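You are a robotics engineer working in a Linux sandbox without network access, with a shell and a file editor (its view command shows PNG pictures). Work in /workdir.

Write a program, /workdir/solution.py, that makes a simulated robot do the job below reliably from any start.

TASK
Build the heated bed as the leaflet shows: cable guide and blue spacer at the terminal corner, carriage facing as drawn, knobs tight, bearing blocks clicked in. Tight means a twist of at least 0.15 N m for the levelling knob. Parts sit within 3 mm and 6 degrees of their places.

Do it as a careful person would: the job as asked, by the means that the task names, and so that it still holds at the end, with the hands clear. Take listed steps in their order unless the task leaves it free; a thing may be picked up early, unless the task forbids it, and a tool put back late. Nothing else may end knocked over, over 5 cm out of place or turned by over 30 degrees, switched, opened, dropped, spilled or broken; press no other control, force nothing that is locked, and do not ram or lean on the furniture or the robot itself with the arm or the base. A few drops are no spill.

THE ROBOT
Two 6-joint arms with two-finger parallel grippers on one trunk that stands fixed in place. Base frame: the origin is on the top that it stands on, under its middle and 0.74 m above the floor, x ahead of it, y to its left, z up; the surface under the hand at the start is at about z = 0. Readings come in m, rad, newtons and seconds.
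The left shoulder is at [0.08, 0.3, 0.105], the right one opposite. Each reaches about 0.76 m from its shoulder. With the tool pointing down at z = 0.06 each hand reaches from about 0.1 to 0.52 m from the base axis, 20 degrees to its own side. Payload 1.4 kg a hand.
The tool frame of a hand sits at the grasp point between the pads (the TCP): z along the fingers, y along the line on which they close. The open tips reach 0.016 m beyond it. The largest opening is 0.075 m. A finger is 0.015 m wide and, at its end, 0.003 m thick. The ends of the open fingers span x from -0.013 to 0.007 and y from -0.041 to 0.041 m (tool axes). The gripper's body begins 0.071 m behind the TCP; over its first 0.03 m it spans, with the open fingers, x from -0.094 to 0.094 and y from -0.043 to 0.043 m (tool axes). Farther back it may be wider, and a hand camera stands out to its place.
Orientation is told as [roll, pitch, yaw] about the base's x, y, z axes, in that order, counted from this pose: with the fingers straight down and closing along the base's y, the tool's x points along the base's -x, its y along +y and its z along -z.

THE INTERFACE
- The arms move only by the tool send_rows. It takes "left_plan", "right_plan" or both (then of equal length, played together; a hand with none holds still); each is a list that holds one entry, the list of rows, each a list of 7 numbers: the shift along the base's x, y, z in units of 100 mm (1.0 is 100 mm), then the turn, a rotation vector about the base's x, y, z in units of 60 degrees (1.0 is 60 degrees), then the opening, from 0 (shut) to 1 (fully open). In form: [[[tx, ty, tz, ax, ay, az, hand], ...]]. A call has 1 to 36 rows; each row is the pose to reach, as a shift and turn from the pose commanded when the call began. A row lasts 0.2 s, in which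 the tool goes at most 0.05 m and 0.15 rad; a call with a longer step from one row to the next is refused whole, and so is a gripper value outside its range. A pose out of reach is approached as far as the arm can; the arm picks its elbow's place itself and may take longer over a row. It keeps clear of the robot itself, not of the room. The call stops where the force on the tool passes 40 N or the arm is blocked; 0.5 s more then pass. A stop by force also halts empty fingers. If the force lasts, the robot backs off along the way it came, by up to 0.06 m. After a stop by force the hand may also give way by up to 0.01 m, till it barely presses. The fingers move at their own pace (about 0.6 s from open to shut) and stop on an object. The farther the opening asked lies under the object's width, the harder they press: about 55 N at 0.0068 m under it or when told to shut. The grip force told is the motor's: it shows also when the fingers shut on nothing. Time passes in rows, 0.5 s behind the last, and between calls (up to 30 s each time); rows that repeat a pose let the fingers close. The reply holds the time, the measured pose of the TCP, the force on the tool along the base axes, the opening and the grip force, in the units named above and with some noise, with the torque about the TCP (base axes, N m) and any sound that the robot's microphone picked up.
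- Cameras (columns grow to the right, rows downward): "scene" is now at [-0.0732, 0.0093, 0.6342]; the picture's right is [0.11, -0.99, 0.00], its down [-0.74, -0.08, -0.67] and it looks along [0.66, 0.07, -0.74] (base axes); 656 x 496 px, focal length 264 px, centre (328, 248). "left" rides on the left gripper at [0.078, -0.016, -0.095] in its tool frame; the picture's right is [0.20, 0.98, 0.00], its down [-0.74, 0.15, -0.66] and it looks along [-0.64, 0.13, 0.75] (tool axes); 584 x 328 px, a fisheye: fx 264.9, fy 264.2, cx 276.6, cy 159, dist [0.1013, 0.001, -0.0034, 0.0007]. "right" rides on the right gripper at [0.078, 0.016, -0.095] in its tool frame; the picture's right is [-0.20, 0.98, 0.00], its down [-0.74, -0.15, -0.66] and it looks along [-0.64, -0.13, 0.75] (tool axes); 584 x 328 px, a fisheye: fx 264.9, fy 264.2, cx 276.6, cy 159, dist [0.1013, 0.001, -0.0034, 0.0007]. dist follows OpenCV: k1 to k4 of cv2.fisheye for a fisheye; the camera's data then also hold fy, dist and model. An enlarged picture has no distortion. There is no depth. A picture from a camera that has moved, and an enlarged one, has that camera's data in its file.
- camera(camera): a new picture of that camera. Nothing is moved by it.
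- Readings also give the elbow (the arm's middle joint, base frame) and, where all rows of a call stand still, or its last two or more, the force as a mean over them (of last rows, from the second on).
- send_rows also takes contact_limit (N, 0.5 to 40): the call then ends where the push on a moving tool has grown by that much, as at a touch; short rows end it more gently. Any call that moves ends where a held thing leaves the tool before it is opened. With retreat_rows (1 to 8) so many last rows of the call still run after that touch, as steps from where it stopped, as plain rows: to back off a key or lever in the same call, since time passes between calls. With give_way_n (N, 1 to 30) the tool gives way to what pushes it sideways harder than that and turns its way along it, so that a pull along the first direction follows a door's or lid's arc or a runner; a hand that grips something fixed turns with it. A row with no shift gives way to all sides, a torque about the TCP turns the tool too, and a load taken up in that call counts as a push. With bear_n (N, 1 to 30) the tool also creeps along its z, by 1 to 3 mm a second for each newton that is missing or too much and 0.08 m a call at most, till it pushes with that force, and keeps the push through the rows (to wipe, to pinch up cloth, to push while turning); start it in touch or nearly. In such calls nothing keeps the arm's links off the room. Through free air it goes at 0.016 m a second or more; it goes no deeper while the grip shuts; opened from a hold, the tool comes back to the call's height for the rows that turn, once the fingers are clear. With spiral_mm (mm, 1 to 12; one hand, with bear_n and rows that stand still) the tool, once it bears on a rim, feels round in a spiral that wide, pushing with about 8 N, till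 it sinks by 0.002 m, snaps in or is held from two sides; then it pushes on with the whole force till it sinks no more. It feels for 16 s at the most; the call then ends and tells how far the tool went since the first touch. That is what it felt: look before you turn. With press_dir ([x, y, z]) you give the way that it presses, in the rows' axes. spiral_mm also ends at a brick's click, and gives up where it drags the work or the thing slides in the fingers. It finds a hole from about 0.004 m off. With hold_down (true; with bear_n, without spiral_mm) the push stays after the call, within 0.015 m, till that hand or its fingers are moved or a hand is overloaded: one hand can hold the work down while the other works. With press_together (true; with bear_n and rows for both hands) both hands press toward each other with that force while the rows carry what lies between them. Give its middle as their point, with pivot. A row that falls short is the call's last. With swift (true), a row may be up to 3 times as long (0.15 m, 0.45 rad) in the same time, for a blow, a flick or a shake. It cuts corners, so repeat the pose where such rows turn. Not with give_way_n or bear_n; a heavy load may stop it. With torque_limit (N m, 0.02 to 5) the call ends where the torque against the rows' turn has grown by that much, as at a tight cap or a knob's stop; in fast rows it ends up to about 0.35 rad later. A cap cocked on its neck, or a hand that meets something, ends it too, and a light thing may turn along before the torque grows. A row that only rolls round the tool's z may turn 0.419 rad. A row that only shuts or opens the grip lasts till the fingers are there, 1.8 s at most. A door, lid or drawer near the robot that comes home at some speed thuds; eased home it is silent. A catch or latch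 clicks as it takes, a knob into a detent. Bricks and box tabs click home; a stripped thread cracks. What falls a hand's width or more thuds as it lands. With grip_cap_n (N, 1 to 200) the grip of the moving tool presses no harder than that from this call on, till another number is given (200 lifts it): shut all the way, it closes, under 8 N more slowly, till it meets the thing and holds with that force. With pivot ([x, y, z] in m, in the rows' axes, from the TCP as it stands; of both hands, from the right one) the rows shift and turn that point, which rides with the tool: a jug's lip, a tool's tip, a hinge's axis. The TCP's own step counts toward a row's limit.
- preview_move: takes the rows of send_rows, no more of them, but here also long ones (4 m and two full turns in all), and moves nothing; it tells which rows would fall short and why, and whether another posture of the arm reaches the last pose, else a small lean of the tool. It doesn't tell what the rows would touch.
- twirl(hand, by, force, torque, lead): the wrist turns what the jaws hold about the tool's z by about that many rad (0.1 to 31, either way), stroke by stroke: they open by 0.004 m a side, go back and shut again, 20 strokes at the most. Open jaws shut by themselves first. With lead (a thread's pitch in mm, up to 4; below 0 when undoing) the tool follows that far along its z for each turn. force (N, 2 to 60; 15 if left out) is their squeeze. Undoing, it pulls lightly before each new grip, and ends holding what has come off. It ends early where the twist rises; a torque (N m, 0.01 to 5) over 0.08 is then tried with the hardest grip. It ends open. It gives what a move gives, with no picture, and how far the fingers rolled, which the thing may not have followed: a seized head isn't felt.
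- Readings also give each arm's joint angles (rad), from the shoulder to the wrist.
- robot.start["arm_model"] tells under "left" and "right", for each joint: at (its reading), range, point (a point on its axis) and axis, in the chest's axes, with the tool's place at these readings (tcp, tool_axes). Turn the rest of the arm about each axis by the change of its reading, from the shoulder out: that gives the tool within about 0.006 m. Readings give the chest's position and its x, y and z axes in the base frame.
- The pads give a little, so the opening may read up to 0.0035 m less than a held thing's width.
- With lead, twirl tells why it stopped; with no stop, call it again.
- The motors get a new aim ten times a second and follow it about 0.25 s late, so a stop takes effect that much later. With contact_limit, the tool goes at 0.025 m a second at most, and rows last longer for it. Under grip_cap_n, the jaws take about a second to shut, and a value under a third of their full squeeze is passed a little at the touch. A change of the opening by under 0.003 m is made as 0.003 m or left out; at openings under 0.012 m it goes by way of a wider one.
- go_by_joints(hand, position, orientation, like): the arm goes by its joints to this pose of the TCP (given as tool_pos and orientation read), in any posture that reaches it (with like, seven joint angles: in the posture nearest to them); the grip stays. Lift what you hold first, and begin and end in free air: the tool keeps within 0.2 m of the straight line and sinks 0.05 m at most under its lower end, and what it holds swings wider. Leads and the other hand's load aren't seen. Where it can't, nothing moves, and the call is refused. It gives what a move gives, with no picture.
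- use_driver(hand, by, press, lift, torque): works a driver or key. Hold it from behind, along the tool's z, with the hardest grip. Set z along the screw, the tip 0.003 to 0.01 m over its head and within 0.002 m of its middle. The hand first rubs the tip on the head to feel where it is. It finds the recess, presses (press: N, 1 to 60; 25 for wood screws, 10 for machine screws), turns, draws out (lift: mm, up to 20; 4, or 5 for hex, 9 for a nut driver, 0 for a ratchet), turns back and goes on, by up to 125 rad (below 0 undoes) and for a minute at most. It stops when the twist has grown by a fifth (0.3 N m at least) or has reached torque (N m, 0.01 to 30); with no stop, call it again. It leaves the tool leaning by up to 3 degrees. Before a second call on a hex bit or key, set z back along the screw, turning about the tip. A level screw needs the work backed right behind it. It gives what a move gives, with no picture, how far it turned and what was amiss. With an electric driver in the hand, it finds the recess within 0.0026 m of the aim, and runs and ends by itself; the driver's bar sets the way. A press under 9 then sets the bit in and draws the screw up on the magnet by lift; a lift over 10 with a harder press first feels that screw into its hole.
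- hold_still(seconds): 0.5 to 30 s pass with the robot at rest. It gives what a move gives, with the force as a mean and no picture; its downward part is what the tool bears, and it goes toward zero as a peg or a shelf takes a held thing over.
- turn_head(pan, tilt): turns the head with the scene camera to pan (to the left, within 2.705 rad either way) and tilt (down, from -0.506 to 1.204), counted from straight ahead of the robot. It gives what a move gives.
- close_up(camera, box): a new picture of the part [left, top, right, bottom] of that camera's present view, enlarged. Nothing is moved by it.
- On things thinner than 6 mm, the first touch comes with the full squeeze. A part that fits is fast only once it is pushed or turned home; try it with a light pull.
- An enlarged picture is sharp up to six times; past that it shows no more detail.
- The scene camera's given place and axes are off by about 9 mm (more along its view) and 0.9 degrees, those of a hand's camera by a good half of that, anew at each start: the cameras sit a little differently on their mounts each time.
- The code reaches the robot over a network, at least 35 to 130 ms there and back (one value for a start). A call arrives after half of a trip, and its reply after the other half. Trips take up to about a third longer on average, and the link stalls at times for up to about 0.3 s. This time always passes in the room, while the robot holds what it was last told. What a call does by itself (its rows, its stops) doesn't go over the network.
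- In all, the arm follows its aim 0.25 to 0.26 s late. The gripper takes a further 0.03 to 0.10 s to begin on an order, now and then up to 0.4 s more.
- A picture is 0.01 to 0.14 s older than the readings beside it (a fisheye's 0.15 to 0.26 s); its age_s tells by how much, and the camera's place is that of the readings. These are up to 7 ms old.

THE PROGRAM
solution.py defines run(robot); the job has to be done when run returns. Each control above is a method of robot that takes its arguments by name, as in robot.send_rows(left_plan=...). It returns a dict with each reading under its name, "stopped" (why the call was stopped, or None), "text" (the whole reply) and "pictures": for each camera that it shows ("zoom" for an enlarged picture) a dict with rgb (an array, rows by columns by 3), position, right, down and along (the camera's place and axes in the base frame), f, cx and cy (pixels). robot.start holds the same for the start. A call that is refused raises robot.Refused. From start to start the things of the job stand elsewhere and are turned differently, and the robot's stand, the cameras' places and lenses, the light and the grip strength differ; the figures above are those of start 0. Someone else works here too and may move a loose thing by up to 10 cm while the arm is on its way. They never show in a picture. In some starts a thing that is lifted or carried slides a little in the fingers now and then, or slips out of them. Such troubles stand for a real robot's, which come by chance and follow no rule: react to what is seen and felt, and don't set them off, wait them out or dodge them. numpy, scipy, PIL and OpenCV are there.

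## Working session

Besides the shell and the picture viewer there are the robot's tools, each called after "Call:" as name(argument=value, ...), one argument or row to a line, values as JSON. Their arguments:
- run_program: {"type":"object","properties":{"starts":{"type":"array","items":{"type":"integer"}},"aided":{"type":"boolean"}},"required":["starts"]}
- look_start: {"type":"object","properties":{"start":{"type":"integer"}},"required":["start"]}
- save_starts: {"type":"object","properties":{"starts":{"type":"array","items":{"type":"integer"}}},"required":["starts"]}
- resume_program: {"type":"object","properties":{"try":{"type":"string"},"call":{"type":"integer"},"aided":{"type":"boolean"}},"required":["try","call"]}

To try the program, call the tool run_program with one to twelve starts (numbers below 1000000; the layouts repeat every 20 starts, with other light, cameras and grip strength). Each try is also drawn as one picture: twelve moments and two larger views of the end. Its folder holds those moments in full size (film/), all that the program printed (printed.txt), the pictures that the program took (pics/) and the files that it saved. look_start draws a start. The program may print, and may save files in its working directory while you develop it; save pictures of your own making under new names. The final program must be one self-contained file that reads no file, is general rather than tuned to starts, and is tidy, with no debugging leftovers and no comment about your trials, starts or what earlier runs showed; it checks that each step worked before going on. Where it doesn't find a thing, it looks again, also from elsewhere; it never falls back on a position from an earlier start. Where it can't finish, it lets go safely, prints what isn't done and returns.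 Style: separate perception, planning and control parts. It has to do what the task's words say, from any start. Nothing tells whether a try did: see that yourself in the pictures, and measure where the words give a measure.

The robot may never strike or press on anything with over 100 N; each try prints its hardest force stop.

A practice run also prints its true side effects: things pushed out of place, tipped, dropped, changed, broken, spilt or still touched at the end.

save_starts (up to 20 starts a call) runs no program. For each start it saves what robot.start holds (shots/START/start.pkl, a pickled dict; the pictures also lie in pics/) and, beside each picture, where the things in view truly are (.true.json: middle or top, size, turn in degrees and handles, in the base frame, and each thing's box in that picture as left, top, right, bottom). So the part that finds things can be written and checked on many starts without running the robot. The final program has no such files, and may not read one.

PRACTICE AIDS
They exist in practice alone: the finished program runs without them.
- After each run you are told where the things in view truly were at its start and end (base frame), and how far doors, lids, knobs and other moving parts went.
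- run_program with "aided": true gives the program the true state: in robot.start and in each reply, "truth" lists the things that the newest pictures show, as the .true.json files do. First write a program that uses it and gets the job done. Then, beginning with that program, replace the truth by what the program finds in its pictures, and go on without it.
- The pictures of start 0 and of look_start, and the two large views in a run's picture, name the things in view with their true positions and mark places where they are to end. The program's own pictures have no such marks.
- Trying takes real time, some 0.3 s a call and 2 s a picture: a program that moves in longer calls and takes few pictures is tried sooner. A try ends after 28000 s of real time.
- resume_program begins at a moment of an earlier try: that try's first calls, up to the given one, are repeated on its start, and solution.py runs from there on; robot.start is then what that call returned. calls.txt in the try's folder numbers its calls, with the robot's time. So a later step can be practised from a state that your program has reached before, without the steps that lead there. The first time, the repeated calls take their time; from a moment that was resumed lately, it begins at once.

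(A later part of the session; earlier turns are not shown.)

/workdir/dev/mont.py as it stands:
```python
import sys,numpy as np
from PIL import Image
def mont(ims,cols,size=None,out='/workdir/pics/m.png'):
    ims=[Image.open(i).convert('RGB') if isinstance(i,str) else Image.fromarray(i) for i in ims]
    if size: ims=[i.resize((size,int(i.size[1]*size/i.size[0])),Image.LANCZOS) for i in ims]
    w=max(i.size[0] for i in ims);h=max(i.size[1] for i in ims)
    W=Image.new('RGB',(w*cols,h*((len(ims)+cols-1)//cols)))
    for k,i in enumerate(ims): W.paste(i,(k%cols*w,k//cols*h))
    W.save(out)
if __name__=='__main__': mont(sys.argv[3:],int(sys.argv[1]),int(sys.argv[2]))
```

```bash
cd /workdir; cat src/00_head.py src/20_fit.py; sed -n 286,303p src/70_job.py
```

```text
"""Builds the heated bed of the leaflet with a two-armed robot.

The file has six parts:
  geometry    poses and convex solids
  models      shapes of the parts, the leaflet and the gripper
  perception  pictures, colour search and edge fitting
  planning    arm kinematics, calibration, clearances and grasps
  control     moving one hand in calibrated coordinates
  job         the steps of the leaflet, each with its check

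Lengths are in metres and angles in radians unless a name or MM says otherwise.
A pose is a 4 x 4 matrix.  Every part has its origin in the middle of its
underside (the cable guide under its eye) and its z axis up.
"""
import re
from collections import namedtuple
from contextlib import suppress
from copy import copy
from functools import lru_cache, partial
from itertools import product

import cv2
import numpy as np
from scipy.optimize import least_squares
from scipy.spatial import ConvexHull
from scipy.spatial.transform import Rotation

MM = 1e-3
DEG = np.pi / 180
UP = np.array([0.0, 0.0, 1.0])


class Trouble(Exception):
    """A step did not work; the message says what was seen or felt."""


# ----------------------------------------------------------------------------
# Geometry
# ----------------------------------------------------------------------------

def pose(position=(0, 0, 0), yaw=0.0, rotation=None):
    result = np.eye(4)
    c, s = np.cos(yaw), np.sin(yaw)
    result[:3, :3] = [[c, -s, 0], [s, c, 0], [0, 0, 1]] if rotation is None else rotation
    result[:3, 3] = position
    return result


def turned(vector):
    """The pose that turns by a rotation vector."""
    return pose(rotation=cv2.Rodrigues(np.asarray(vector, float))[0])


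def motion(vector):
    """The pose given by a shift and a rotation vector."""
    return pose(vector[:3]) @ turned(vector[3:])


def rotation_vector(transform):
    return Rotation.from_matrix(transform[..., :3, :3]).as_rotvec()


def motion_vector(transform):
    return np.r_[transform[:3, 3], rotation_vector(transform)]


def invert(transform):
    return np.linalg.inv(transform)


def apply(transform, points):
    return np.asarray(points) @ transform[:3, :3].T + transform[:3, 3]


def difference(goal, start):
    """The shift and the turn about the base's axes that lead from one pose to another."""
    return np.r_[goal[:3, 3] - start[:3, 3], rotation_vector(goal @ invert(start))]


def advanced(start, change):
    return pose(start[:3, 3] + change[:3], rotation=turned(change[3:])[:3, :3] @ start[:3, :3])


def raised(transform, height):
    return pose(height * UP) @ transform


def yaw_of(transform):
    return np.arctan2(transform[1, 0], transform[0, 0])


def lean_of(transform):
    """The angle between a pose's z axis and the vertical."""
    return np.arccos(np.clip(transform[2, 2], -1, 1))


def levelled(transform, height=0.0):
    """The same place and heading, upright at the given height."""
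    return pose([transform[0, 3], transform[1, 3], height], yaw_of(transform))


def ground_gap(first, second):
    return np.linalg.norm(first[:2, 3] - second[:2, 3])


def angle_between(first, second):
    return np.linalg.norm(difference(first, second)[3:])


def wrap(angle, period=2 * np.pi):
    return (angle + period / 2) % period - period / 2


def ramp(value, low, high):
    return np.clip((value - low) / (high - low), 0, 1)


def unit(vectors):
    return vectors / (np.linalg.norm(vectors, axis=-1, keepdims=True) + 1e-12)


def line_edges(start, end, outward, step):
    """Samples of a straight edge as rows of point, tangent and outward direction."""
    start, end = np.asarray(start, float), np.asarray(end, float)
    count = max(2, int(np.linalg.norm(end - start) / step))
    share = (np.arange(count)[:, None] + 0.5) / count
    return np.c_[start + share * (end - start), np.tile(np.r_[unit(end - start), outward], (count, 1))]


def rectangle_edges(x0, x1, y0, y1, z, step, trim=0.0):
    """The sides at y0, x1, y1 and x0 of a level rectangle, without its corners."""
    return [line_edges((x0 + trim, y0, z), (x1 - trim, y0, z), (0, -1, 0), step),
            line_edges((x1, y0 + trim, z), (x1, y1 - trim, z), (1, 0, 0), step),
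            line_edges((x0 + trim, y1, z), (x1 - trim, y1, z), (0, 1, 0), step),
            line_edges((x0, y0 + trim, z), (x0, y1 - trim, z), (-1, 0, 0), step)]


def circle_edges(centre, radius, step):
    angles = np.linspace(0, 2 * np.pi, max(12, int(2 * np.pi * radius / step)), endpoint=False)
    out = np.c_[np.cos(angles), np.sin(angles), 0 * angles]
    return np.c_[centre + radius * out, np.cross(UP, out), out]


class Solid:
    """A convex body given by its corners."""

    def __init__(self, corners):
        corners = np.asarray(corners, float)
        hull = ConvexHull(corners)
        self.corners = corners[np.sort(hull.vertices)]
        pairs = np.unique(np.sort(hull.simplices[:, [0, 1, 1, 2, 2, 0]].reshape(-1, 2)), axis=0)
        self.seams = np.searchsorted(np.sort(hull.vertices), pairs)
        self.planes = np.unique(hull.equations.round(7), axis=0)
        self.centre = self.corners.mean(0)
        self.radius = np.linalg.norm(self.corners - self.centre, axis=1).max()

    def moved(self, transform):
        other = copy(self)
        other.corners = apply(transform, self.corners)
        other.planes = self.planes @ invert(transform)
        other.centre = apply(transform, self.centre)
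        return other

    def distance(self, points):
        """A lower bound of the distance to the body; negative inside."""
        return (points @ self.planes[:, :3].T + self.planes[:, 3]).max(-1)

    def hides(self, eye, points, margin, beyond=False):
        """Whether the sight lines to the points (or on past them) meet the body."""
        rays = points - eye
        aside = np.linalg.norm(np.cross(unit(rays), self.centre - eye), axis=1)
        near = np.flatnonzero(aside < self.radius + 2 * abs(margin))
        room = margin - self.planes[:, :3] @ eye - self.planes[:, 3]
        rate = rays[near] @ self.planes[:, :3].T
        share = room / np.where(abs(rate) < 1e-12, 1e-12, rate)
        enter = np.where(rate < 0, share, 0).max(1, initial=0)
        leave = np.where(rate >= 0, share, np.inf).min(1, initial=np.inf if beyond else 1)
        hidden = np.zeros(len(points), bool)
        hidden[near] = enter < leave
        return hidden

    def rim(self, eye, step):
        """Edge samples along the body's silhouette as seen from the eye."""
        along = unit(self.centre - eye)
        across = unit(np.cross(along, np.eye(3)[np.argmin(abs(along))]))
        rays = self.corners - eye
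        flat = np.c_[rays @ across, rays @ np.cross(along, across)] / np.maximum(rays @ along, MM)[:, None]
        order = cv2.convexHull((flat * 1000).astype(np.float32), returnPoints=False)[:, 0]
        start = self.corners[order]
        side = np.roll(start, -1, axis=0) - start
        length = np.linalg.norm(np.cross(side, along), axis=1) + 1e-12
        ends = np.cumsum(length)
        at = np.arange(step / 2, ends[-1], step)
        index = np.searchsorted(ends, at)
        points = start[index] + side[index] * (1 - (ends[index] - at) / length[index])[:, None]
        return np.c_[points, unit(side[index]), points - self.centre]


def box(x0, x1, y0, y1, z0, z1, bevel=0.0):
    """A box with bevelled edges; all measures in mm."""
    middle = np.array([x0 + x1, y0 + y1, z0 + z1]) / 2
    half = abs(np.array([x1 - x0, y1 - y0, z1 - z0])) / 2
    return Solid([(middle + np.multiply(signs, half - bevel * (1 - axis))) * MM
                  for signs in product((-1, 1), repeat=3) for axis in np.eye(3)])


def cylinder(radius, z0, z1, bevel=0.0, at=(0, 0), sides=40):
    """An upright cylinder with bevelled rims; all measures in mm."""
    angles = np.linspace(0, 2 * np.pi, sides, endpoint=False)
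    rings = ((radius - bevel, z0), (radius, z0 + bevel), (radius, z1 - bevel), (radius - bevel, z1))
    return Solid(np.vstack([np.c_[at[0] + r * np.cos(angles), at[1] + r * np.sin(angles), np.full(sides, z)]
                            for r, z in rings]) * MM)


def prism(outline, z0, z1):
    """An upright prism on a convex outline; all measures in mm."""
    return Solid([np.array([x, y, z]) * MM for x, y in outline for z in (z0, z1)])


def placed(solids, transform):
    return [solid.moved(transform) for solid in solids]


def unhidden(edges, solids, eye, margin, beyond=False):
    """The edge samples that none of the solids hides."""
    for solid in solids:
        edges = edges[~solid.hides(eye, edges[:, :3], margin, beyond)]
    return edges


def silhouette(solids, eye, step, fillers=()):
    """Edge samples of the outline of several solids taken as one body."""
    bodies = list(solids) + list(fillers)
    return np.vstack([unhidden(solid.rim(eye, step), [b for b in bodies if b is not solid], eye, 0.25 * MM, True)
                      for solid in solids])


# ----------------------------------------------------------------------------
# Perception
# ----------------------------------------------------------------------------

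Fit = namedtuple("Fit", "pose support count spread")
TABLE_TINT = np.array([1.0, 0.90, 0.71])


def camera_pose(data):
    u, _, v = np.linalg.svd(np.c_[data["right"], data["down"], data["along"]])
    return pose(data["position"], rotation=u @ v)


def white_balance(table_pixels):
    """Channel gains that give the table top its usual tint."""
    pixels = table_pixels.reshape(-1, 3).astype(float)
    pixels = pixels[(pixels[:, 0] > 1.04 * pixels[:, 2]) & (pixels[:, 0] < 2.1 * pixels[:, 2])
                    & (pixels[:, 1] > 70)]
    if len(pixels) < 50:
        return np.ones(3)
    gains = TABLE_TINT / np.median(pixels / pixels[:, 1:2], axis=0)
    return gains / gains[1]


class Picture:
    """An undistorted, white-balanced picture with the camera's pose as it was read."""

    def __init__(self, data, gains):
        self.rgb = (data["rgb"] * gains).astype(np.float32)
        self.f = data["f"]
        self.middle = np.array([data["cx"], data["cy"]]) - 0.5
        self.size = np.array(self.rgb.shape[1::-1])
        self.read_pose = camera_pose(data)

    def pixels(self, points):
        """Where points of the camera's frame appear."""
        return self.f * points[..., :2] / np.maximum(points[..., 2:], MM) + self.middle

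    def shows(self, points, border=4):
        pixels = self.pixels(points)
        return (points[..., 2] > 0.02) & ((pixels >= border) & (pixels < self.size - border)).all(-1)

    def colours(self, pixels):
        grid = pixels.astype(np.float32)
        return cv2.remap(self.rgb, grid[..., 0], grid[..., 1], cv2.INTER_LINEAR, borderMode=cv2.BORDER_REPLICATE)

    def ground_point(self, camera, pixel, height):
        """Where a pixel's sight line comes down to the given height."""
        ray = (pixel - self.middle) / self.f @ camera[:3, :2].T + camera[:3, 2]
        return camera[:3, 3] + ray * (height - camera[2, 3]) / np.minimum(ray[..., 2:], -1e-6)

    def window(self, middle, span):
        """The part of the picture around a pixel."""
        part = copy(self)
        part.corner = np.maximum(middle.astype(int) - span, 0)
        part.area = np.s_[part.corner[1]:int(middle[1]) + span, part.corner[0]:int(middle[0]) + span]
        part.rgb, part.middle = self.rgb[part.area], self.middle - part.corner
        return part

    def cover(self, solids):
        """The mask of the pixels that solids of the camera's frame cover."""
        mask = np.zeros(self.rgb.shape[:2], np.uint8)
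        for solid in solids:
            if solid.corners[:, 2].max() > 0.01:
                outline = cv2.convexHull(np.clip(self.pixels(solid.corners), -3e4, 3e4).astype(np.float32))
                outline -= 0.6 * unit(outline - outline.mean(0))
                cv2.fillConvexPoly(mask, (outline * 16).round().astype(np.int32), 1, cv2.LINE_8, 4)
        return mask


def find_edges(picture, pixels, normals, reach, test):
    """Searches along each normal for the colour step that passes the test.

    Returns the offsets in pixels and whether such a step was found.
    """
    depth = 3 if reach < 9 else 6
    steps = np.arange(-reach - depth, reach + depth + 1.0)
    line = pixels[:, None] + steps[None, :, None] * normals[:, None]
    aside = normals[:, None, ::-1] * [1, -1]
    profile = sum(picture.colours(line + k * aside) for k in (-1, 0, 1)) / 3

    def mean(shifts):
        return sum(profile[:, depth + k:depth + k + 2 * reach + 1] for k in shifts) / len(shifts)

    inner, outer = mean(range(-depth, -1)), mean(range(2, depth + 1))
    passed = test(inner, outer)
    contrast = np.maximum(((mean([1]) - mean([-1])) * unit(outer - inner)).sum(-1), 0)
    offsets = steps[depth:-depth]
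    best = np.argmax(passed * np.sqrt(contrast) * np.exp(-0.5 * (offsets / reach) ** 2), axis=1)
    rows = np.arange(len(best))
    window = profile[rows[:, None], best[:, None] + depth + np.arange(-3, 4)]
    rise = np.maximum(np.diff(np.einsum("nkc,nc->nk", window, (outer - inner)[rows, best])), 0)
    weight = np.maximum(rise - 0.3 * rise.max(1, keepdims=True), 0)
    fine = weight @ np.arange(-2.5, 3) / (weight.sum(1) + 1e-9)
    return offsets[best] + fine, (passed[rows, best] > 0.35) & (contrast[rows, best] > 3)


def match_edges(picture, guess, outline, blockers, reach):
    """Pairs the visible edge samples of a model with edges in the picture.

    Each row holds the model's point, the pixel found, the edge's normal and a
    weight, which is nought where nothing was found.
    """
    back = invert(guess)
    eye, blockers = back[:3, 3], placed(blockers, back)
    rows = [np.zeros((0, 8))]
    for edges, test, weight in outline(eye, picture.f, reach):
        edges = unhidden(edges[picture.shows(apply(guess, edges[:, :3]))], blockers, eye, MM)
        if not len(edges):
            continue
        pixels = picture.pixels(apply(guess, edges[:, :3]))
        along, out = (picture.pixels(apply(guess, edges[:, :3] + 0.1 * MM * unit(edges[:, k:k + 3]))) - pixels
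                      for k in (3, 6))
        normals = unit(along[:, ::-1] * [1, -1])
        normals *= np.where((normals * out).sum(1) < 0, -1, 1)[:, None]
        offsets, found = find_edges(picture, pixels, normals, reach, test)
        rows.append(np.c_[edges[:, :3], pixels + offsets[:, None] * normals, normals, weight * found])
    return np.vstack(rows)


def fit_pose(pictures, guess, outline, blockers, leeway, reaches):
    """Fits a model's pose in the camera's frame to pictures taken from one place.

    leeway holds the standard deviations of the guess along and about the
    model's axes; reaches are the search ranges of the rounds, in pixels.
    """
    current = guess
    stiffness = np.diag(1 / np.square(leeway))
    for reach in reaches:
        matches = [match_edges(picture, current, outline, blockers, reach) for picture in pictures]
        focal = np.concatenate([np.full(len(m), p.f) for m, p in zip(matches, pictures)])
        sights = np.vstack([(m[:, 3:5] - p.middle) / p.f for m, p in zip(matches, pictures)])
        matches = np.vstack(matches)
        points, normals, weights = matches[:, :3], matches[:, 5:7], matches[:, 7]
        if np.count_nonzero(weights) < 12:
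            return Fit(guess, 0.0, 0, np.diag(np.square(leeway)))
        scale = max(0.6, reach / 3)
        # Neighbouring samples err alike, so together they count as some hundred independent ones.
        share = min(1.0, 150 / weights.sum()) / (0.6 * scale) ** 2
        for width in (3 * scale, 2 * scale, scale, scale):
            seen = apply(current, points)
            flat = seen[:, :2] / seen[:, 2:]
            errors = focal * ((flat - sights) * normals).sum(1)
            pull = (focal / seen[:, 2])[:, None] * np.c_[normals, -(normals * flat).sum(1)] @ current[:3, :3]
            jacobian = np.c_[pull, np.cross(points, pull)]
            trust = share * weights / (1 + (errors / width) ** 2) ** 2
            normal = jacobian.T @ (jacobian * trust[:, None]) + stiffness
            gradient = jacobian.T @ (trust * errors) + stiffness @ motion_vector(invert(guess) @ current)
            current = current @ motion(-np.linalg.solve(normal, gradient))
    good = (weights > 0) & (abs(errors) < np.maximum(1.2, 0.3 * MM * focal / seen[:, 2]))
    return Fit(current, good.mean(), int(good.sum()), np.linalg.inv(normal))


def fisheye_box(lens, points):
    """The square part of a hand camera's picture that holds the points of its frame."""
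    aside = np.linalg.norm(points[:, :2], axis=1) + 1e-9
    angle = np.arctan2(aside, points[:, 2])
    bent = angle * (1 + sum(k * angle ** (2 * n + 2) for n, k in enumerate(lens["dist"])))
    pixels = points[:, :2] * (bent / aside)[:, None] * [lens["f"], lens["fy"]] + [lens["cx"], lens["cy"]]
    half = np.clip(np.ptp(pixels, axis=0).max() / 2 + 12, 45, 160)
    middle = np.clip((pixels.min(0) + pixels.max(0)) / 2, half, np.array([584, 328]) - half)
    return [int(round(value)) for value in np.r_[middle - half, middle + half]]
                part.pose = levelled(fit.pose, part.pose[2, 3])
                return fit.pose[2, 3] - part.pose[2, 3]
        self.bench.loose = [other for other in self.bench.loose if other is not part]
        raise Trouble(f"the {shape.name} is not seen where it was")

    def approach(self, slot):
        """Brings a hand over a part for the slot; returns the hand and the leg as that hand sees it."""
        parts = self.bench.parts(slot.shape)
        for _ in range(4):
            leg = self.planner.leg(parts, slot)
            hand, parts, self.stance = self.hand_of(leg.take.hold.arm), [leg.part], leg.take
            log("leg", slot.name, hand.side, leg.take.hold.yaw, leg.take.hold.tilt / DEG, pstr(leg.part.pose), "relay" if not leg.slot else "", pstr(leg.leave.place), leg.take.merit, leg.leave.merit)  #dbg
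            hand.opening = grip_width(slot.shape, leg.take.hold) + TAKING_GAP
            self.hover(hand, leg.take.tool, LOOK_HEIGHT)
            height = self.examine(hand, leg.part)
            leg = self.planner.amended(leg)
            if leg and ground_gap(leg.take.tool, hand.tool) < 0.02 and angle_between(leg.take.tool, hand.tool) < 0.3:
                return hand, leg._replace(take=leg.take._replace(place=raised(leg.take.place, height)))
```

```bash
cd /workdir; cat dev/x16.py dev/dbg.py dev/build.py dev/sum.sh; cat dev/ed.py; cat src/40_arm.py
```

```text
def run(robot):
    job = begin(robot)
    try:
        undone = job.build()
        job.leave()
        print("undone", undone)
        checkpoint(job, "end")
        verdict(job)
    except Exception:
        log(traceback.format_exc())
        print("failed")


import pickle, time, traceback
from PIL import Image
np.set_printoptions(precision=2, suppress=True, linewidth=200)
_LOG = open("log.txt", "a")
_T0 = time.time()
_N = [0, 0]
LAST = [None]


def log(*a):
    print(*[("%.2f" % x if isinstance(x, (float, np.floating)) else x) for x in a], file=_LOG, flush=True)


def pstr(T):
    return "[%.1f %.1f %.1f | %.1f %.1f]" % (*(T[:3, 3] / MM), yaw_of(T) / DEG, lean_of(T) / DEG)


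def trace(hand, aims, options):
    r = hand.reply
    T = hand.tool
    log("   .%d t%.1f %s n%d lag%s at%s y%.1f F%s w%.1f/%.0f" % (_N[1], r["time"], hand.side[0], len(aims), ((hand.aim - hand.motors) / DEG).round(1), (T[:3, 3] / MM).round(1), tool_yaw(T) / DEG, hand.force, hand.width / MM, r[hand.side + "_finger_force"]), "Tz%.2f" % r[hand.side + "_ft_torque"][2],
        options or "", (r["stopped"] or "")[:90], [l for l in r["text"].splitlines() if not re.match(r"time|left_|right_|chest|head|stops so|stopped|\w+ joints allow", l)] or "")


def shot(name, pic, *fits):
    im = pic.rgb.clip(0, 255).astype("u1").copy()
    for T, outline, blockers in fits:
        for r in match_edges(pic, T, outline, list(blockers), 3):
            u = pic.pixels(apply(T, r[:3]))
            cv2.circle(im, tuple(int(v) for v in u.round()), 1, (0, 255, 0) if r[7] > 0 and abs((u - r[3:5]) @ r[5:7]) < 1.2 else (255, 0, 255), -1)
    _N[0] += 1
    Image.fromarray(im).save("d%03d_%s.jpg" % (_N[0], name.replace(" ", "_")), quality=90)
    return "d%03d" % _N[0]


class Counted:
    def __init__(s, robot):
        s._r = robot
        s.start = robot.start
        s.Refused = robot.Refused

    def __getattr__(s, k):
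        f = getattr(s._r, k)

        def g(**kw):
            r = f(**kw)
            _N[1] += 1
            LAST[0] = r
            return r
        return g


_SHAPES = {s.name: s for s in (BED, CARRIAGE) + SMALL_SHAPES}
_SAVED = []
_DONE = []


def _pack(x, job):
    if isinstance(x, Shape):
        return ("@shape", x.name)
    if isinstance(x, Arm):
        return ("@arm", [h.arm for h in job.hands].index(x))
    if isinstance(x, Part):
        return ("@part", x.shape.name, x.pose)
    if isinstance(x, Slot):
        return ("@slot", x.name)
    if isinstance(x, tuple) and hasattr(x, "_fields"):
        return ("@nt", type(x).__name__, [_pack(v, job) for v in x])
    return x


def _unpack(x, job):
    if isinstance(x, tuple) and x and isinstance(x[0], str):
        if x[0] == "@shape":
            return _SHAPES[x[1]]
        if x[0] == "@arm":
            return job.hands[x[1]].arm
        if x[0] == "@part":
            return Part(_SHAPES[x[1]], x[2])
        if x[0] == "@slot":
            return slot_named(job, x[1])
        if x[0] == "@nt":
            return globals()[x[1]](*[_unpack(v, job) for v in x[2]])
    return x


def slot_named(job, name):
    return next(s for step in job.bench.steps for s in step if s.name == name)


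def checkpoint(job, name):
    """state as plain data, for resume_program"""
    d = dict(calls=_N[1], time=max(h.reply.get("time", 0) for h in job.hands), bed=job.bench.bed, leaflet=job.bench.leaflet, head=(job.head.error, job.head.gains),
             loose=[(p.shape.name, p.pose) for p in job.bench.loose], mounted=[s.name for s in job.bench.mounted], done=list(_DONE), upset=job.upset, pressed=[s.name for s in job.bench.mounted if s.pressed_home],
             hands=[dict(errors=h.arm.errors, aim=h.aim, sag=h.sag, joints=h.joints, opening=h.opening, parked=h.parked, width=h.width, load=_pack(h.load, job)) for h in job.hands])
    if not _SAVED:
        _SAVED.append(1)
        pickle.dump(job.robot.start, open("ck_start.pkl", "wb"))
    pickle.dump(d, open("ck_%s.pkl" % name.replace(" ", "_"), "wb"))
    log("CHECKPOINT", name, "calls", _N[1], "time", d["time"], "real %.0f" % (time.time() - _T0))


def restore(robot, start, d):
    reply = robot.start
    robot.start = start
    _N[1] = d["calls"]
    job = Job(robot)
    job.bench.bed, job.bench.leaflet = d["bed"], d["leaflet"]
    job.head.error, job.head.gains = d["head"]
    job.bench.loose += [Part(_SHAPES[n], p) for n, p in d["loose"]]
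    job.bench.mounted |= {slot_named(job, n) for n in d["mounted"]}
    _DONE.extend(d.get("done", d["mounted"]))
    for n in d.get("pressed", []):
        slot_named(job, n).pressed_home = True
    job.resumed, job.upset = 1, d.get("upset", False)
    reply = robot.hold_still(seconds=0.5)
    for h, e in zip(job.hands, d["hands"]):
        h.arm.set_errors(e["errors"])
        h.opening, h.parked, h.load, h.joints = e["opening"], e["parked"], _unpack(e.get("load"), job), e["joints"]
        h.note(reply)
        h.aim, h.sag = e["aim"], e["sag"]
    return job


def begin(robot):
    robot = Counted(robot)
    if CK:
        return restore(robot, *CK)
    return Job(robot)


def truth_knob():
    return [(x["name"][:3], x["centre"], x["yaw"], x["tilt"]) for x in (LAST[0].get("truth") or []) if ("knob" in x["name"] or "heated" in x["name"]) and x["centre"][2] > 0.01]


_FITS = open("fits.pkl", "ab")


def keepfit(tag, hand, shape, guess, pictures, blockers, leeway, reaches):
    pickle.dump(dict(tag=tag, shape=shape.name, guess=guess, camera=hand.camera, tool=hand.tool, gains=hand.gains, leeway=leeway, reaches=reaches,
                     blockers=[b.corners.astype("f4") for b in blockers], pics=[(p.f, *(p.middle + 0.5), *p.read_pose[:3, 3]) for p in pictures]), _FITS)
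    _FITS.flush()


def verdict(job):
    """errors of the finished bed from the truth, in aided runs"""
    job.head.turn(0, 1.0)
    T = job.robot.camera(camera="scene").get("truth") or []
    pickle.dump(T, open("truth_end.pkl", "wb"))
"""build.py [extra.py ...] [ck.pkl]: dev build (with debug, optionally with an embedded checkpoint); build.py final: stripped"""
import sys,glob,re,os,pickle,zlib,base64
import numpy as np
os.chdir('/workdir')
files=sorted(glob.glob('src/*.py'))
if sys.argv[1:]==['final']:
    s=''.join(open(f).read() for f in files)
    s=''.join(l for l in s.splitlines(True) if '#dbg' not in l).replace('#fin ','')
else:
    s=''.join(open(f).read() for f in files+['dev/dbg.py']+[a for a in sys.argv[1:] if a.endswith('.py')])
    ck=[a for a in sys.argv[1:] if a.endswith('.pkl')]
    if ck:
        d=pickle.load(open(ck[0],'rb')); st=pickle.load(open(os.path.dirname(ck[0])+'/ck_start.pkl','rb'))
        st.pop('truth',None)
        for k,p in st['pictures'].items():
            r=np.zeros_like(p['rgb']); 
            if k!='scene': r[:120,150:420]=p['rgb'][:120,150:420]
            p['rgb']=r
        blob=base64.b64encode(zlib.compress(pickle.dumps((st,d)))).decode()
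        s+='\nimport base64, zlib\nCK = pickle.loads(zlib.decompress(base64.b64decode("%s")))\n'%blob
        print('resume at call',d['calls'],'of',os.path.dirname(ck[0]))
    else: s+='\nCK = None\n'
compile(s,'solution.py','exec');open('solution.py','w').write(s);print(len(s.splitlines()),'lines')
#!/bin/bash
# sum.sh run : short summary of each try
for d in runs/$1*; do echo "$d: $(grep -c STALL $d/log.txt) stalls; $(grep -c relay $d/log.txt) relaylegs; $(grep CHECKPOINT $d/log.txt | tail -1)"; grep "TROUBLE" $d/log.txt | uniq -c | cut -c1-150; done
def edit(p, *pairs):
    p='/workdir/src/'+p
    s=open(p).read()
    for a,b in pairs:
        assert s.count(a)==1,(p,s.count(a),a)
        s=s.replace(a,b)
    open(p,'w').write(s)
def between(p,a,b,new):
    p='/workdir/src/'+p
    s=open(p).read();assert s.count(a)==1,(s.count(a),a);i=s.index(a);j=s.index(b,i+1) if b else len(s)
    open(p,'w').write(s[:i]+new+s[j:])


# ----------------------------------------------------------------------------
# Planning
# ----------------------------------------------------------------------------

JOINTS = [0, 1, 3, 4, 5, 6]
FINGERS_DOWN = np.diag([-1.0, 1.0, -1.0])
JOINT_MARGIN = 0.07
# A nearly straight elbow makes the arm swing, so it counts as near its limit: bends and the room that they count as.
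ELBOW_BENDS, ELBOW_ROOMS = (0, 0.45, 0.8, 1.2, 3), (-1, 0, JOINT_MARGIN, 0.3, 2)


def tool_pose(position, yaw, tilt):
    """The fingers point down and lean by tilt toward the heading yaw; they close across it."""
    return pose(position, yaw) @ turned([0, -tilt, 0]) @ pose(rotation=FINGERS_DOWN)


def tool_yaw(tool):
    return np.arctan2(-tool[..., 0, 1], tool[..., 1, 1])


class Arm:
    """The kinematics of one arm, as it reads and as it truly is.

    The true tool is the read one with an offset on each joint and on the arm's
    base; the camera has an offset on its mount.  All are found by calibrate.
    """

    SPREADS = np.repeat([0.05, 5 * MM, 0.007, 20 * MM, 0.01], [6, 3, 3, 3, 3])

    def __init__(self, model, chest, mount):
        self.home, self.limits = np.array(model["at"])[JOINTS], np.array(model["range"])[JOINTS]
        self.points = np.array(model["point"])[JOINTS] + chest
        self.axes = unit(np.array(model["axis"])[JOINTS])
        self.tool = pose(np.array(model["tcp"]) + chest, rotation=np.array(model["tool_axes"]).T)
        self.tool[:3, :3] = Rotation.from_matrix(self.tool[:3, :3]).as_matrix()
        self.foot = self.points[0] * [1, 1, 0]
        self.read_mount, self.wrist = mount, WRIST + [CAMERA_CASE.moved(mount)]
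        self.set_errors(np.zeros(18))

    def set_errors(self, errors):
        self.errors = errors
        self.offsets, self.base = errors[:6], motion(errors[12:])
        self.mount = self.read_mount @ motion(errors[6:12])

    def links(self, joints):
        """How each link has moved from its home, for rows of joint angles."""
        moves, current = [], np.eye(4)
        for point, axis, angle in zip(self.points, self.axes, np.moveaxis(joints - self.home, -1, 0)):
            cross = np.cross(np.eye(3), axis)
            angle = np.asarray(angle)[..., None, None]
            turn = np.eye(3) + np.sin(angle) * cross + (1 - np.cos(angle)) * (cross @ cross)
            step = np.zeros(turn.shape[:-2] + (4, 4))
            step[..., :3, :3], step[..., :3, 3], step[..., 3, 3] = turn, point - turn @ point, 1
            current = current @ step
            moves.append(current)
        return np.stack(moves, -3)

    def read_tool(self, joints):
        return self.links(joints)[..., -1, :, :] @ self.tool

    def true_tool(self, joints):
        return self.base @ self.read_tool(joints + self.offsets)

    def solve(self, tools, seed=None):
        """The readings that bring the true tool to each pose, and how far they stay inside their ranges."""
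        goals = invert(self.base) @ np.reshape(tools, (-1, 4, 4))
        if seed is None:
            joints = np.tile(self.home, (len(goals), 1))
            away = goals[:, :3, 3] - self.foot
            swing, sense = np.arctan2(away[:, 1], away[:, 0]), np.sign(self.axes[0, 2])
            joints[:, 0], joints[:, 5] = sense * swing, sense * wrap(swing - tool_yaw(goals))
        else:
            joints = np.broadcast_to(seed + self.offsets, (len(goals), 6)).copy()
        for _ in range(25):
            moves = self.links(joints)
            tool = moves[:, -1] @ self.tool
            miss = np.c_[goals[:, :3, 3] - tool[:, :3, 3], 0.2 * rotation_vector(goals @ tool.transpose(0, 2, 1))]
            if abs(miss).max() < 1e-6:
                break
            axes = np.einsum("nkij,kj->nki", moves[..., :3, :3], self.axes)
            points = np.einsum("nkij,kj->nki", moves[..., :3, :3], self.points) + moves[..., :3, 3]
            columns = np.concatenate([np.cross(axes, tool[:, None, :3, 3] - points), 0.2 * axes], -1)
            step = np.linalg.solve(columns @ columns.transpose(0, 2, 1) + 1e-5 * np.eye(6), columns @ miss[..., None])
            joints += step[..., 0] / np.maximum(1, abs(step).max(1) / 0.4)
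        middles = self.limits.mean(1)
        joints = middles + wrap(joints - self.offsets - middles)
        room = np.minimum(joints - self.limits[:, 0], self.limits[:, 1] - joints)
        room[:, 2] = np.minimum(room[:, 2], np.interp(joints[:, 2], ELBOW_BENDS, ELBOW_ROOMS))
        return joints, np.where(np.linalg.norm(miss, axis=1) < 0.2 * MM, room.min(1), -1.0)

    def postures(self, tools, seed=None):
        """The readings for poses that have to be in reach."""
        joints, room = self.solve(tools, seed)
        if room.min() < 0:
            raise Trouble("a pose is out of the arm's reach")
        return joints

    def calibrate(self, views):
        """Fits the errors to views, each of joint readings and the camera's true pose."""
        joints, cameras = (np.array(column) for column in zip(*views))

        def misfit(scaled):
            self.set_errors(scaled * self.SPREADS)
            gaps = invert(self.true_tool(joints) @ self.mount) @ cameras
            return np.c_[gaps[:, :3, 3] / (0.7 * MM), rotation_vector(gaps) / (0.2 * DEG)]

        def residuals(scaled):
            values = misfit(scaled).ravel()
            return np.r_[values / (1 + (values / 2) ** 2) ** 0.25, scaled]

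        return np.linalg.norm(misfit(least_squares(residuals, self.errors / self.SPREADS).x), axis=1)
```

```bash
cd /workdir; ls runs | tail -14; grep -h " seat " runs/048*/log.txt | awk '{print}' | python3 -c "
import sys,re
import numpy as np
rows=[]
for l in sys.stdin:
    m=re.match(r'\s*seat (.*?) \[(.*)\] ([\d.]+)',l)
    if m:
        v=np.array(m[2].split(),float); rows.append((np.hypot(v[3],v[4]),m[1],v,m[3]))
rows.sort(key=lambda r:-r[0])
print(len(rows))
for r in rows[:12]: print(r)
"; grep -n "seat knob\|TROUBLE\|STALL" runs/048*156/log.txt | head -30; cat dev/lib.py | head -70
```

```text
046_start134
047_start0
048_start140
048_start142
048_start143
048_start146
048_start148
048_start152
048_start153
048_start154
048_start155
048_start156
048_start157
048_start158
219
(np.float64(23.18641843838759), 'knob 3', array([ -1.44,   3.01,   8.6 , -22.5 ,  -5.6 ,  29.54]), '0.99')
(np.float64(20.648418825663143), 'knob 3', array([ -1.29,   2.67,   7.32, -18.26,  -9.64,   0.15]), '0.84')
(np.float64(1.9795959183631389), 'cable guide', array([-0.31,  1.15, -2.43, -1.88, -0.62, -0.8 ]), '0.93')
(np.float64(1.8646179233290663), 'knob 4', array([-0.28, -0.6 ,  6.51, -0.72,  1.72, 30.57]), '1.00')
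(np.float64(1.6796725871431015), 'blue spacer', array([-0.28,  0.53, -0.05, -1.67,  0.18,  0.  ]), '0.99')
(np.float64(1.6334319698108029), 'knob 1', array([-0.85,  1.04,  6.48,  1.15,  1.16, -0.22]), '0.99')
(np.float64(1.5868522300453813), 'knob 3', array([ 0.51, -0.48,  6.28, -1.3 , -0.91, -0.09]), '1.00')
(np.float64(1.49093930124603), 'knob 3', array([ 0.5 , -0.3 ,  6.23, -1.3 , -0.73, -0.08]), '1.00')
(np.float64(1.4893287078412207), 'cable guide', array([-0.01, -0.84,  0.12,  0.65,  1.34,  0.4 ]), '0.91')
(np.float64(1.4312581877495059), 'knob 4', array([ 0.15, -0.84,  1.96, -1.18,  0.81, -1.43]), '0.99')
(np.float64(1.4312232530251876), 'knob 2', array([ 0.26,  0.21,  0.88,  0.78, -1.2 , 11.48]), '1.00')
(np.float64(1.430873858870865), 'knob 3', array([ 0.48, -0.28,  1.09, -0.95, -1.07, -4.81]), '1.00')
441:  STALL [-0.67 -0.04 -8.01]
459:  STALL [-0.3   1.21 -7.73]
486:  seat knob 4 [ 0.73 -0.12  4.85 -0.2  -0.3   0.08] 0.94
601:  seat knob 4 [  0.31  -0.1    0.72  -0.37  -1.04 -12.69] 1.00
662:  seat knob 3 [ -1.29   2.67   7.32 -18.26  -9.64   0.15] 0.84
671:TROUBLE install the knob is not seen on its stud 
691:  seat knob 3 [ -1.44   3.01   8.6  -22.5   -5.6   29.54] 0.99
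719:  STALL [-0.14  0.24 -8.67]
745:  seat knob 3 [ 0.24 -0.28  5.82 -0.85 -0.9   0.13] 1.00
856:  seat knob 3 [ 0.28 -0.18  0.89 -0.83 -0.72 12.17] 1.00
900:  STALL [-0.93 -0.14 -7.29]
928:  seat knob 1 [-0.35  0.57  4.92 -0.19 -0.13  0.02] 0.99
1043:  seat knob 1 [ 0.4  -0.03  0.74 -0.43 -0.77  3.2 ] 0.99
1090:  seat knob 2 [ 0.18  0.2   5.53  0.9  -0.85 -0.06] 1.00
1210:  seat knob 2 [ 0.26  0.21  0.88  0.78 -1.2  11.48] 1.00
import sys,glob,pickle,json,time
sys.path.insert(0,'/workdir/dev')
from mont import mont
for _f in sorted(glob.glob('/workdir/src/*.py')): exec(compile(open(_f).read(),_f,'exec'))
np.set_printoptions(precision=2,suppress=True,linewidth=170)
def startof(s): return pickle.load(open(f'/workdir/shots/{s}/start.pkl','rb'))
def truthof(s): return json.load(open(f'/workdir/shots/{s}/pics/000_scene.true.json'))['things']
def readtool(rd,h): return pose(rd[h+'_tool_pos'],rotation=Rotation.from_euler('xyz',rd[h+'_orientation']).as_matrix()@FINGERS_DOWN)
def armof(st,h): return Arm(st['arm_model'][h],np.array(st['chest position']),invert(readtool(st,h))@camera_pose(st['pictures'][h]))
def overlay(pic,T,outline,blockers=(),reach=3,im=None):
    im=pic.rgb.clip(0,255).astype('u1').copy() if im is None else im
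    m=match_edges(pic,T,outline,list(blockers),reach)
    for r in m:
        u=pic.pixels(apply(T,r[:3]));e=abs((u-r[3:5])@r[5:7])
        cv2.circle(im,tuple(u.round().astype(int)),1,(0,255,0) if r[7]>0 and e<1.2 else (255,0,255),-1)
    return im

SHAPES={s.name:s for s in (BED,CARRIAGE)+SMALL_SHAPES}
def pstr(T): return "[%.1f %.1f %.1f | %.1f %.1f]" % (*(T[:3, 3] / MM), yaw_of(T) / DEG, lean_of(T) / DEG)
def fits_of(run,shape=None,tags=None):
    """recorded fits of a run, ready to be replayed"""
    from PIL import Image
    d=glob.glob('/workdir/runs/%s*'%run)[0];index=[(j,json.load(open(j))) for j in sorted(glob.glob(d+'/pics/*zoom.json'))]
    keys=np.array([[m['f'],m['cx'],m['cy'],*m['position']] for j,m in index]);f=open(d+'/fits.pkl','rb')
    while True:
        try: r=pickle.load(f)
        except EOFError: return
        if shape and r['shape']!=shape or tags and r['tag'] not in tags: continue
        ks=[np.argmin(abs(keys-p).sum(1)) for p in r['pics']]
        r['pictures']=[Picture(dict(index[k][1],rgb=np.array(Image.open(index[k][0][:-4]+'png').convert('RGB'))),r['gains']) for k in ks]
        r['blockers']=[Solid(c) for c in r['blockers']];r['shape']=SHAPES[r['shape']]
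        yield r
def refit(r,**kw):
    r=dict(r,**kw);return fit_pose(r['pictures'],r['guess'],r['shape'].outline,r['blockers'],r['leeway'],r['reaches'])
def rawof(run,tag):
    """the raw zoom picture (balanced) behind a debug picture"""
    from PIL import Image
    d=glob.glob('/workdir/runs/%s*'%run)[0];a=np.array(Image.open(glob.glob(d+'/d%03d_*'%tag)[0])).astype('f4')
    best=None
    for j in sorted(glob.glob(d+'/pics/*zoom.png')):
        im=Image.open(j)
        if im.size!=a.shape[1::-1]: continue
        b=np.array(im.convert('RGB')).astype('f4');g=a.mean((0,1))/b.mean((0,1));e=abs(a[::4,::4]-b[::4,::4]*g).mean()
        if best is None or e<best[0]: best=(e,j,g,b)
        if e<1.5: break
    return Picture(dict(json.load(open(best[1][:-3]+'json')),rgb=best[3]),best[2])
def planner_of(run,ck):
    d0=glob.glob('/workdir/runs/%s*'%run)[0];d=pickle.load(open(d0+'/ck_%s.pkl'%ck,'rb'));st=pickle.load(open(d0+'/ck_start.pkl','rb'))
    b=Bench();b.bed,b.leaflet=d['bed'],d['leaflet'];b.loose=[Part(SHAPES[n],p) for n,p in d['loose']]
    b.mounted={s for t in b.steps for s in t if s.name in d['mounted']}
    arms=[armof(st,h) for h in ('right','left')]
    for a,e in zip(arms,d['hands']): a.set_errors(e['errors'])
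    return Planner(b,arms,lambda a,p:True)
def sstr(P,s): return '%s y%d t%d m%.2f'%('RL'[P.arms.index(s.hold.arm)],s.hold.yaw,round(s.hold.tilt/DEG),s.merit)
```

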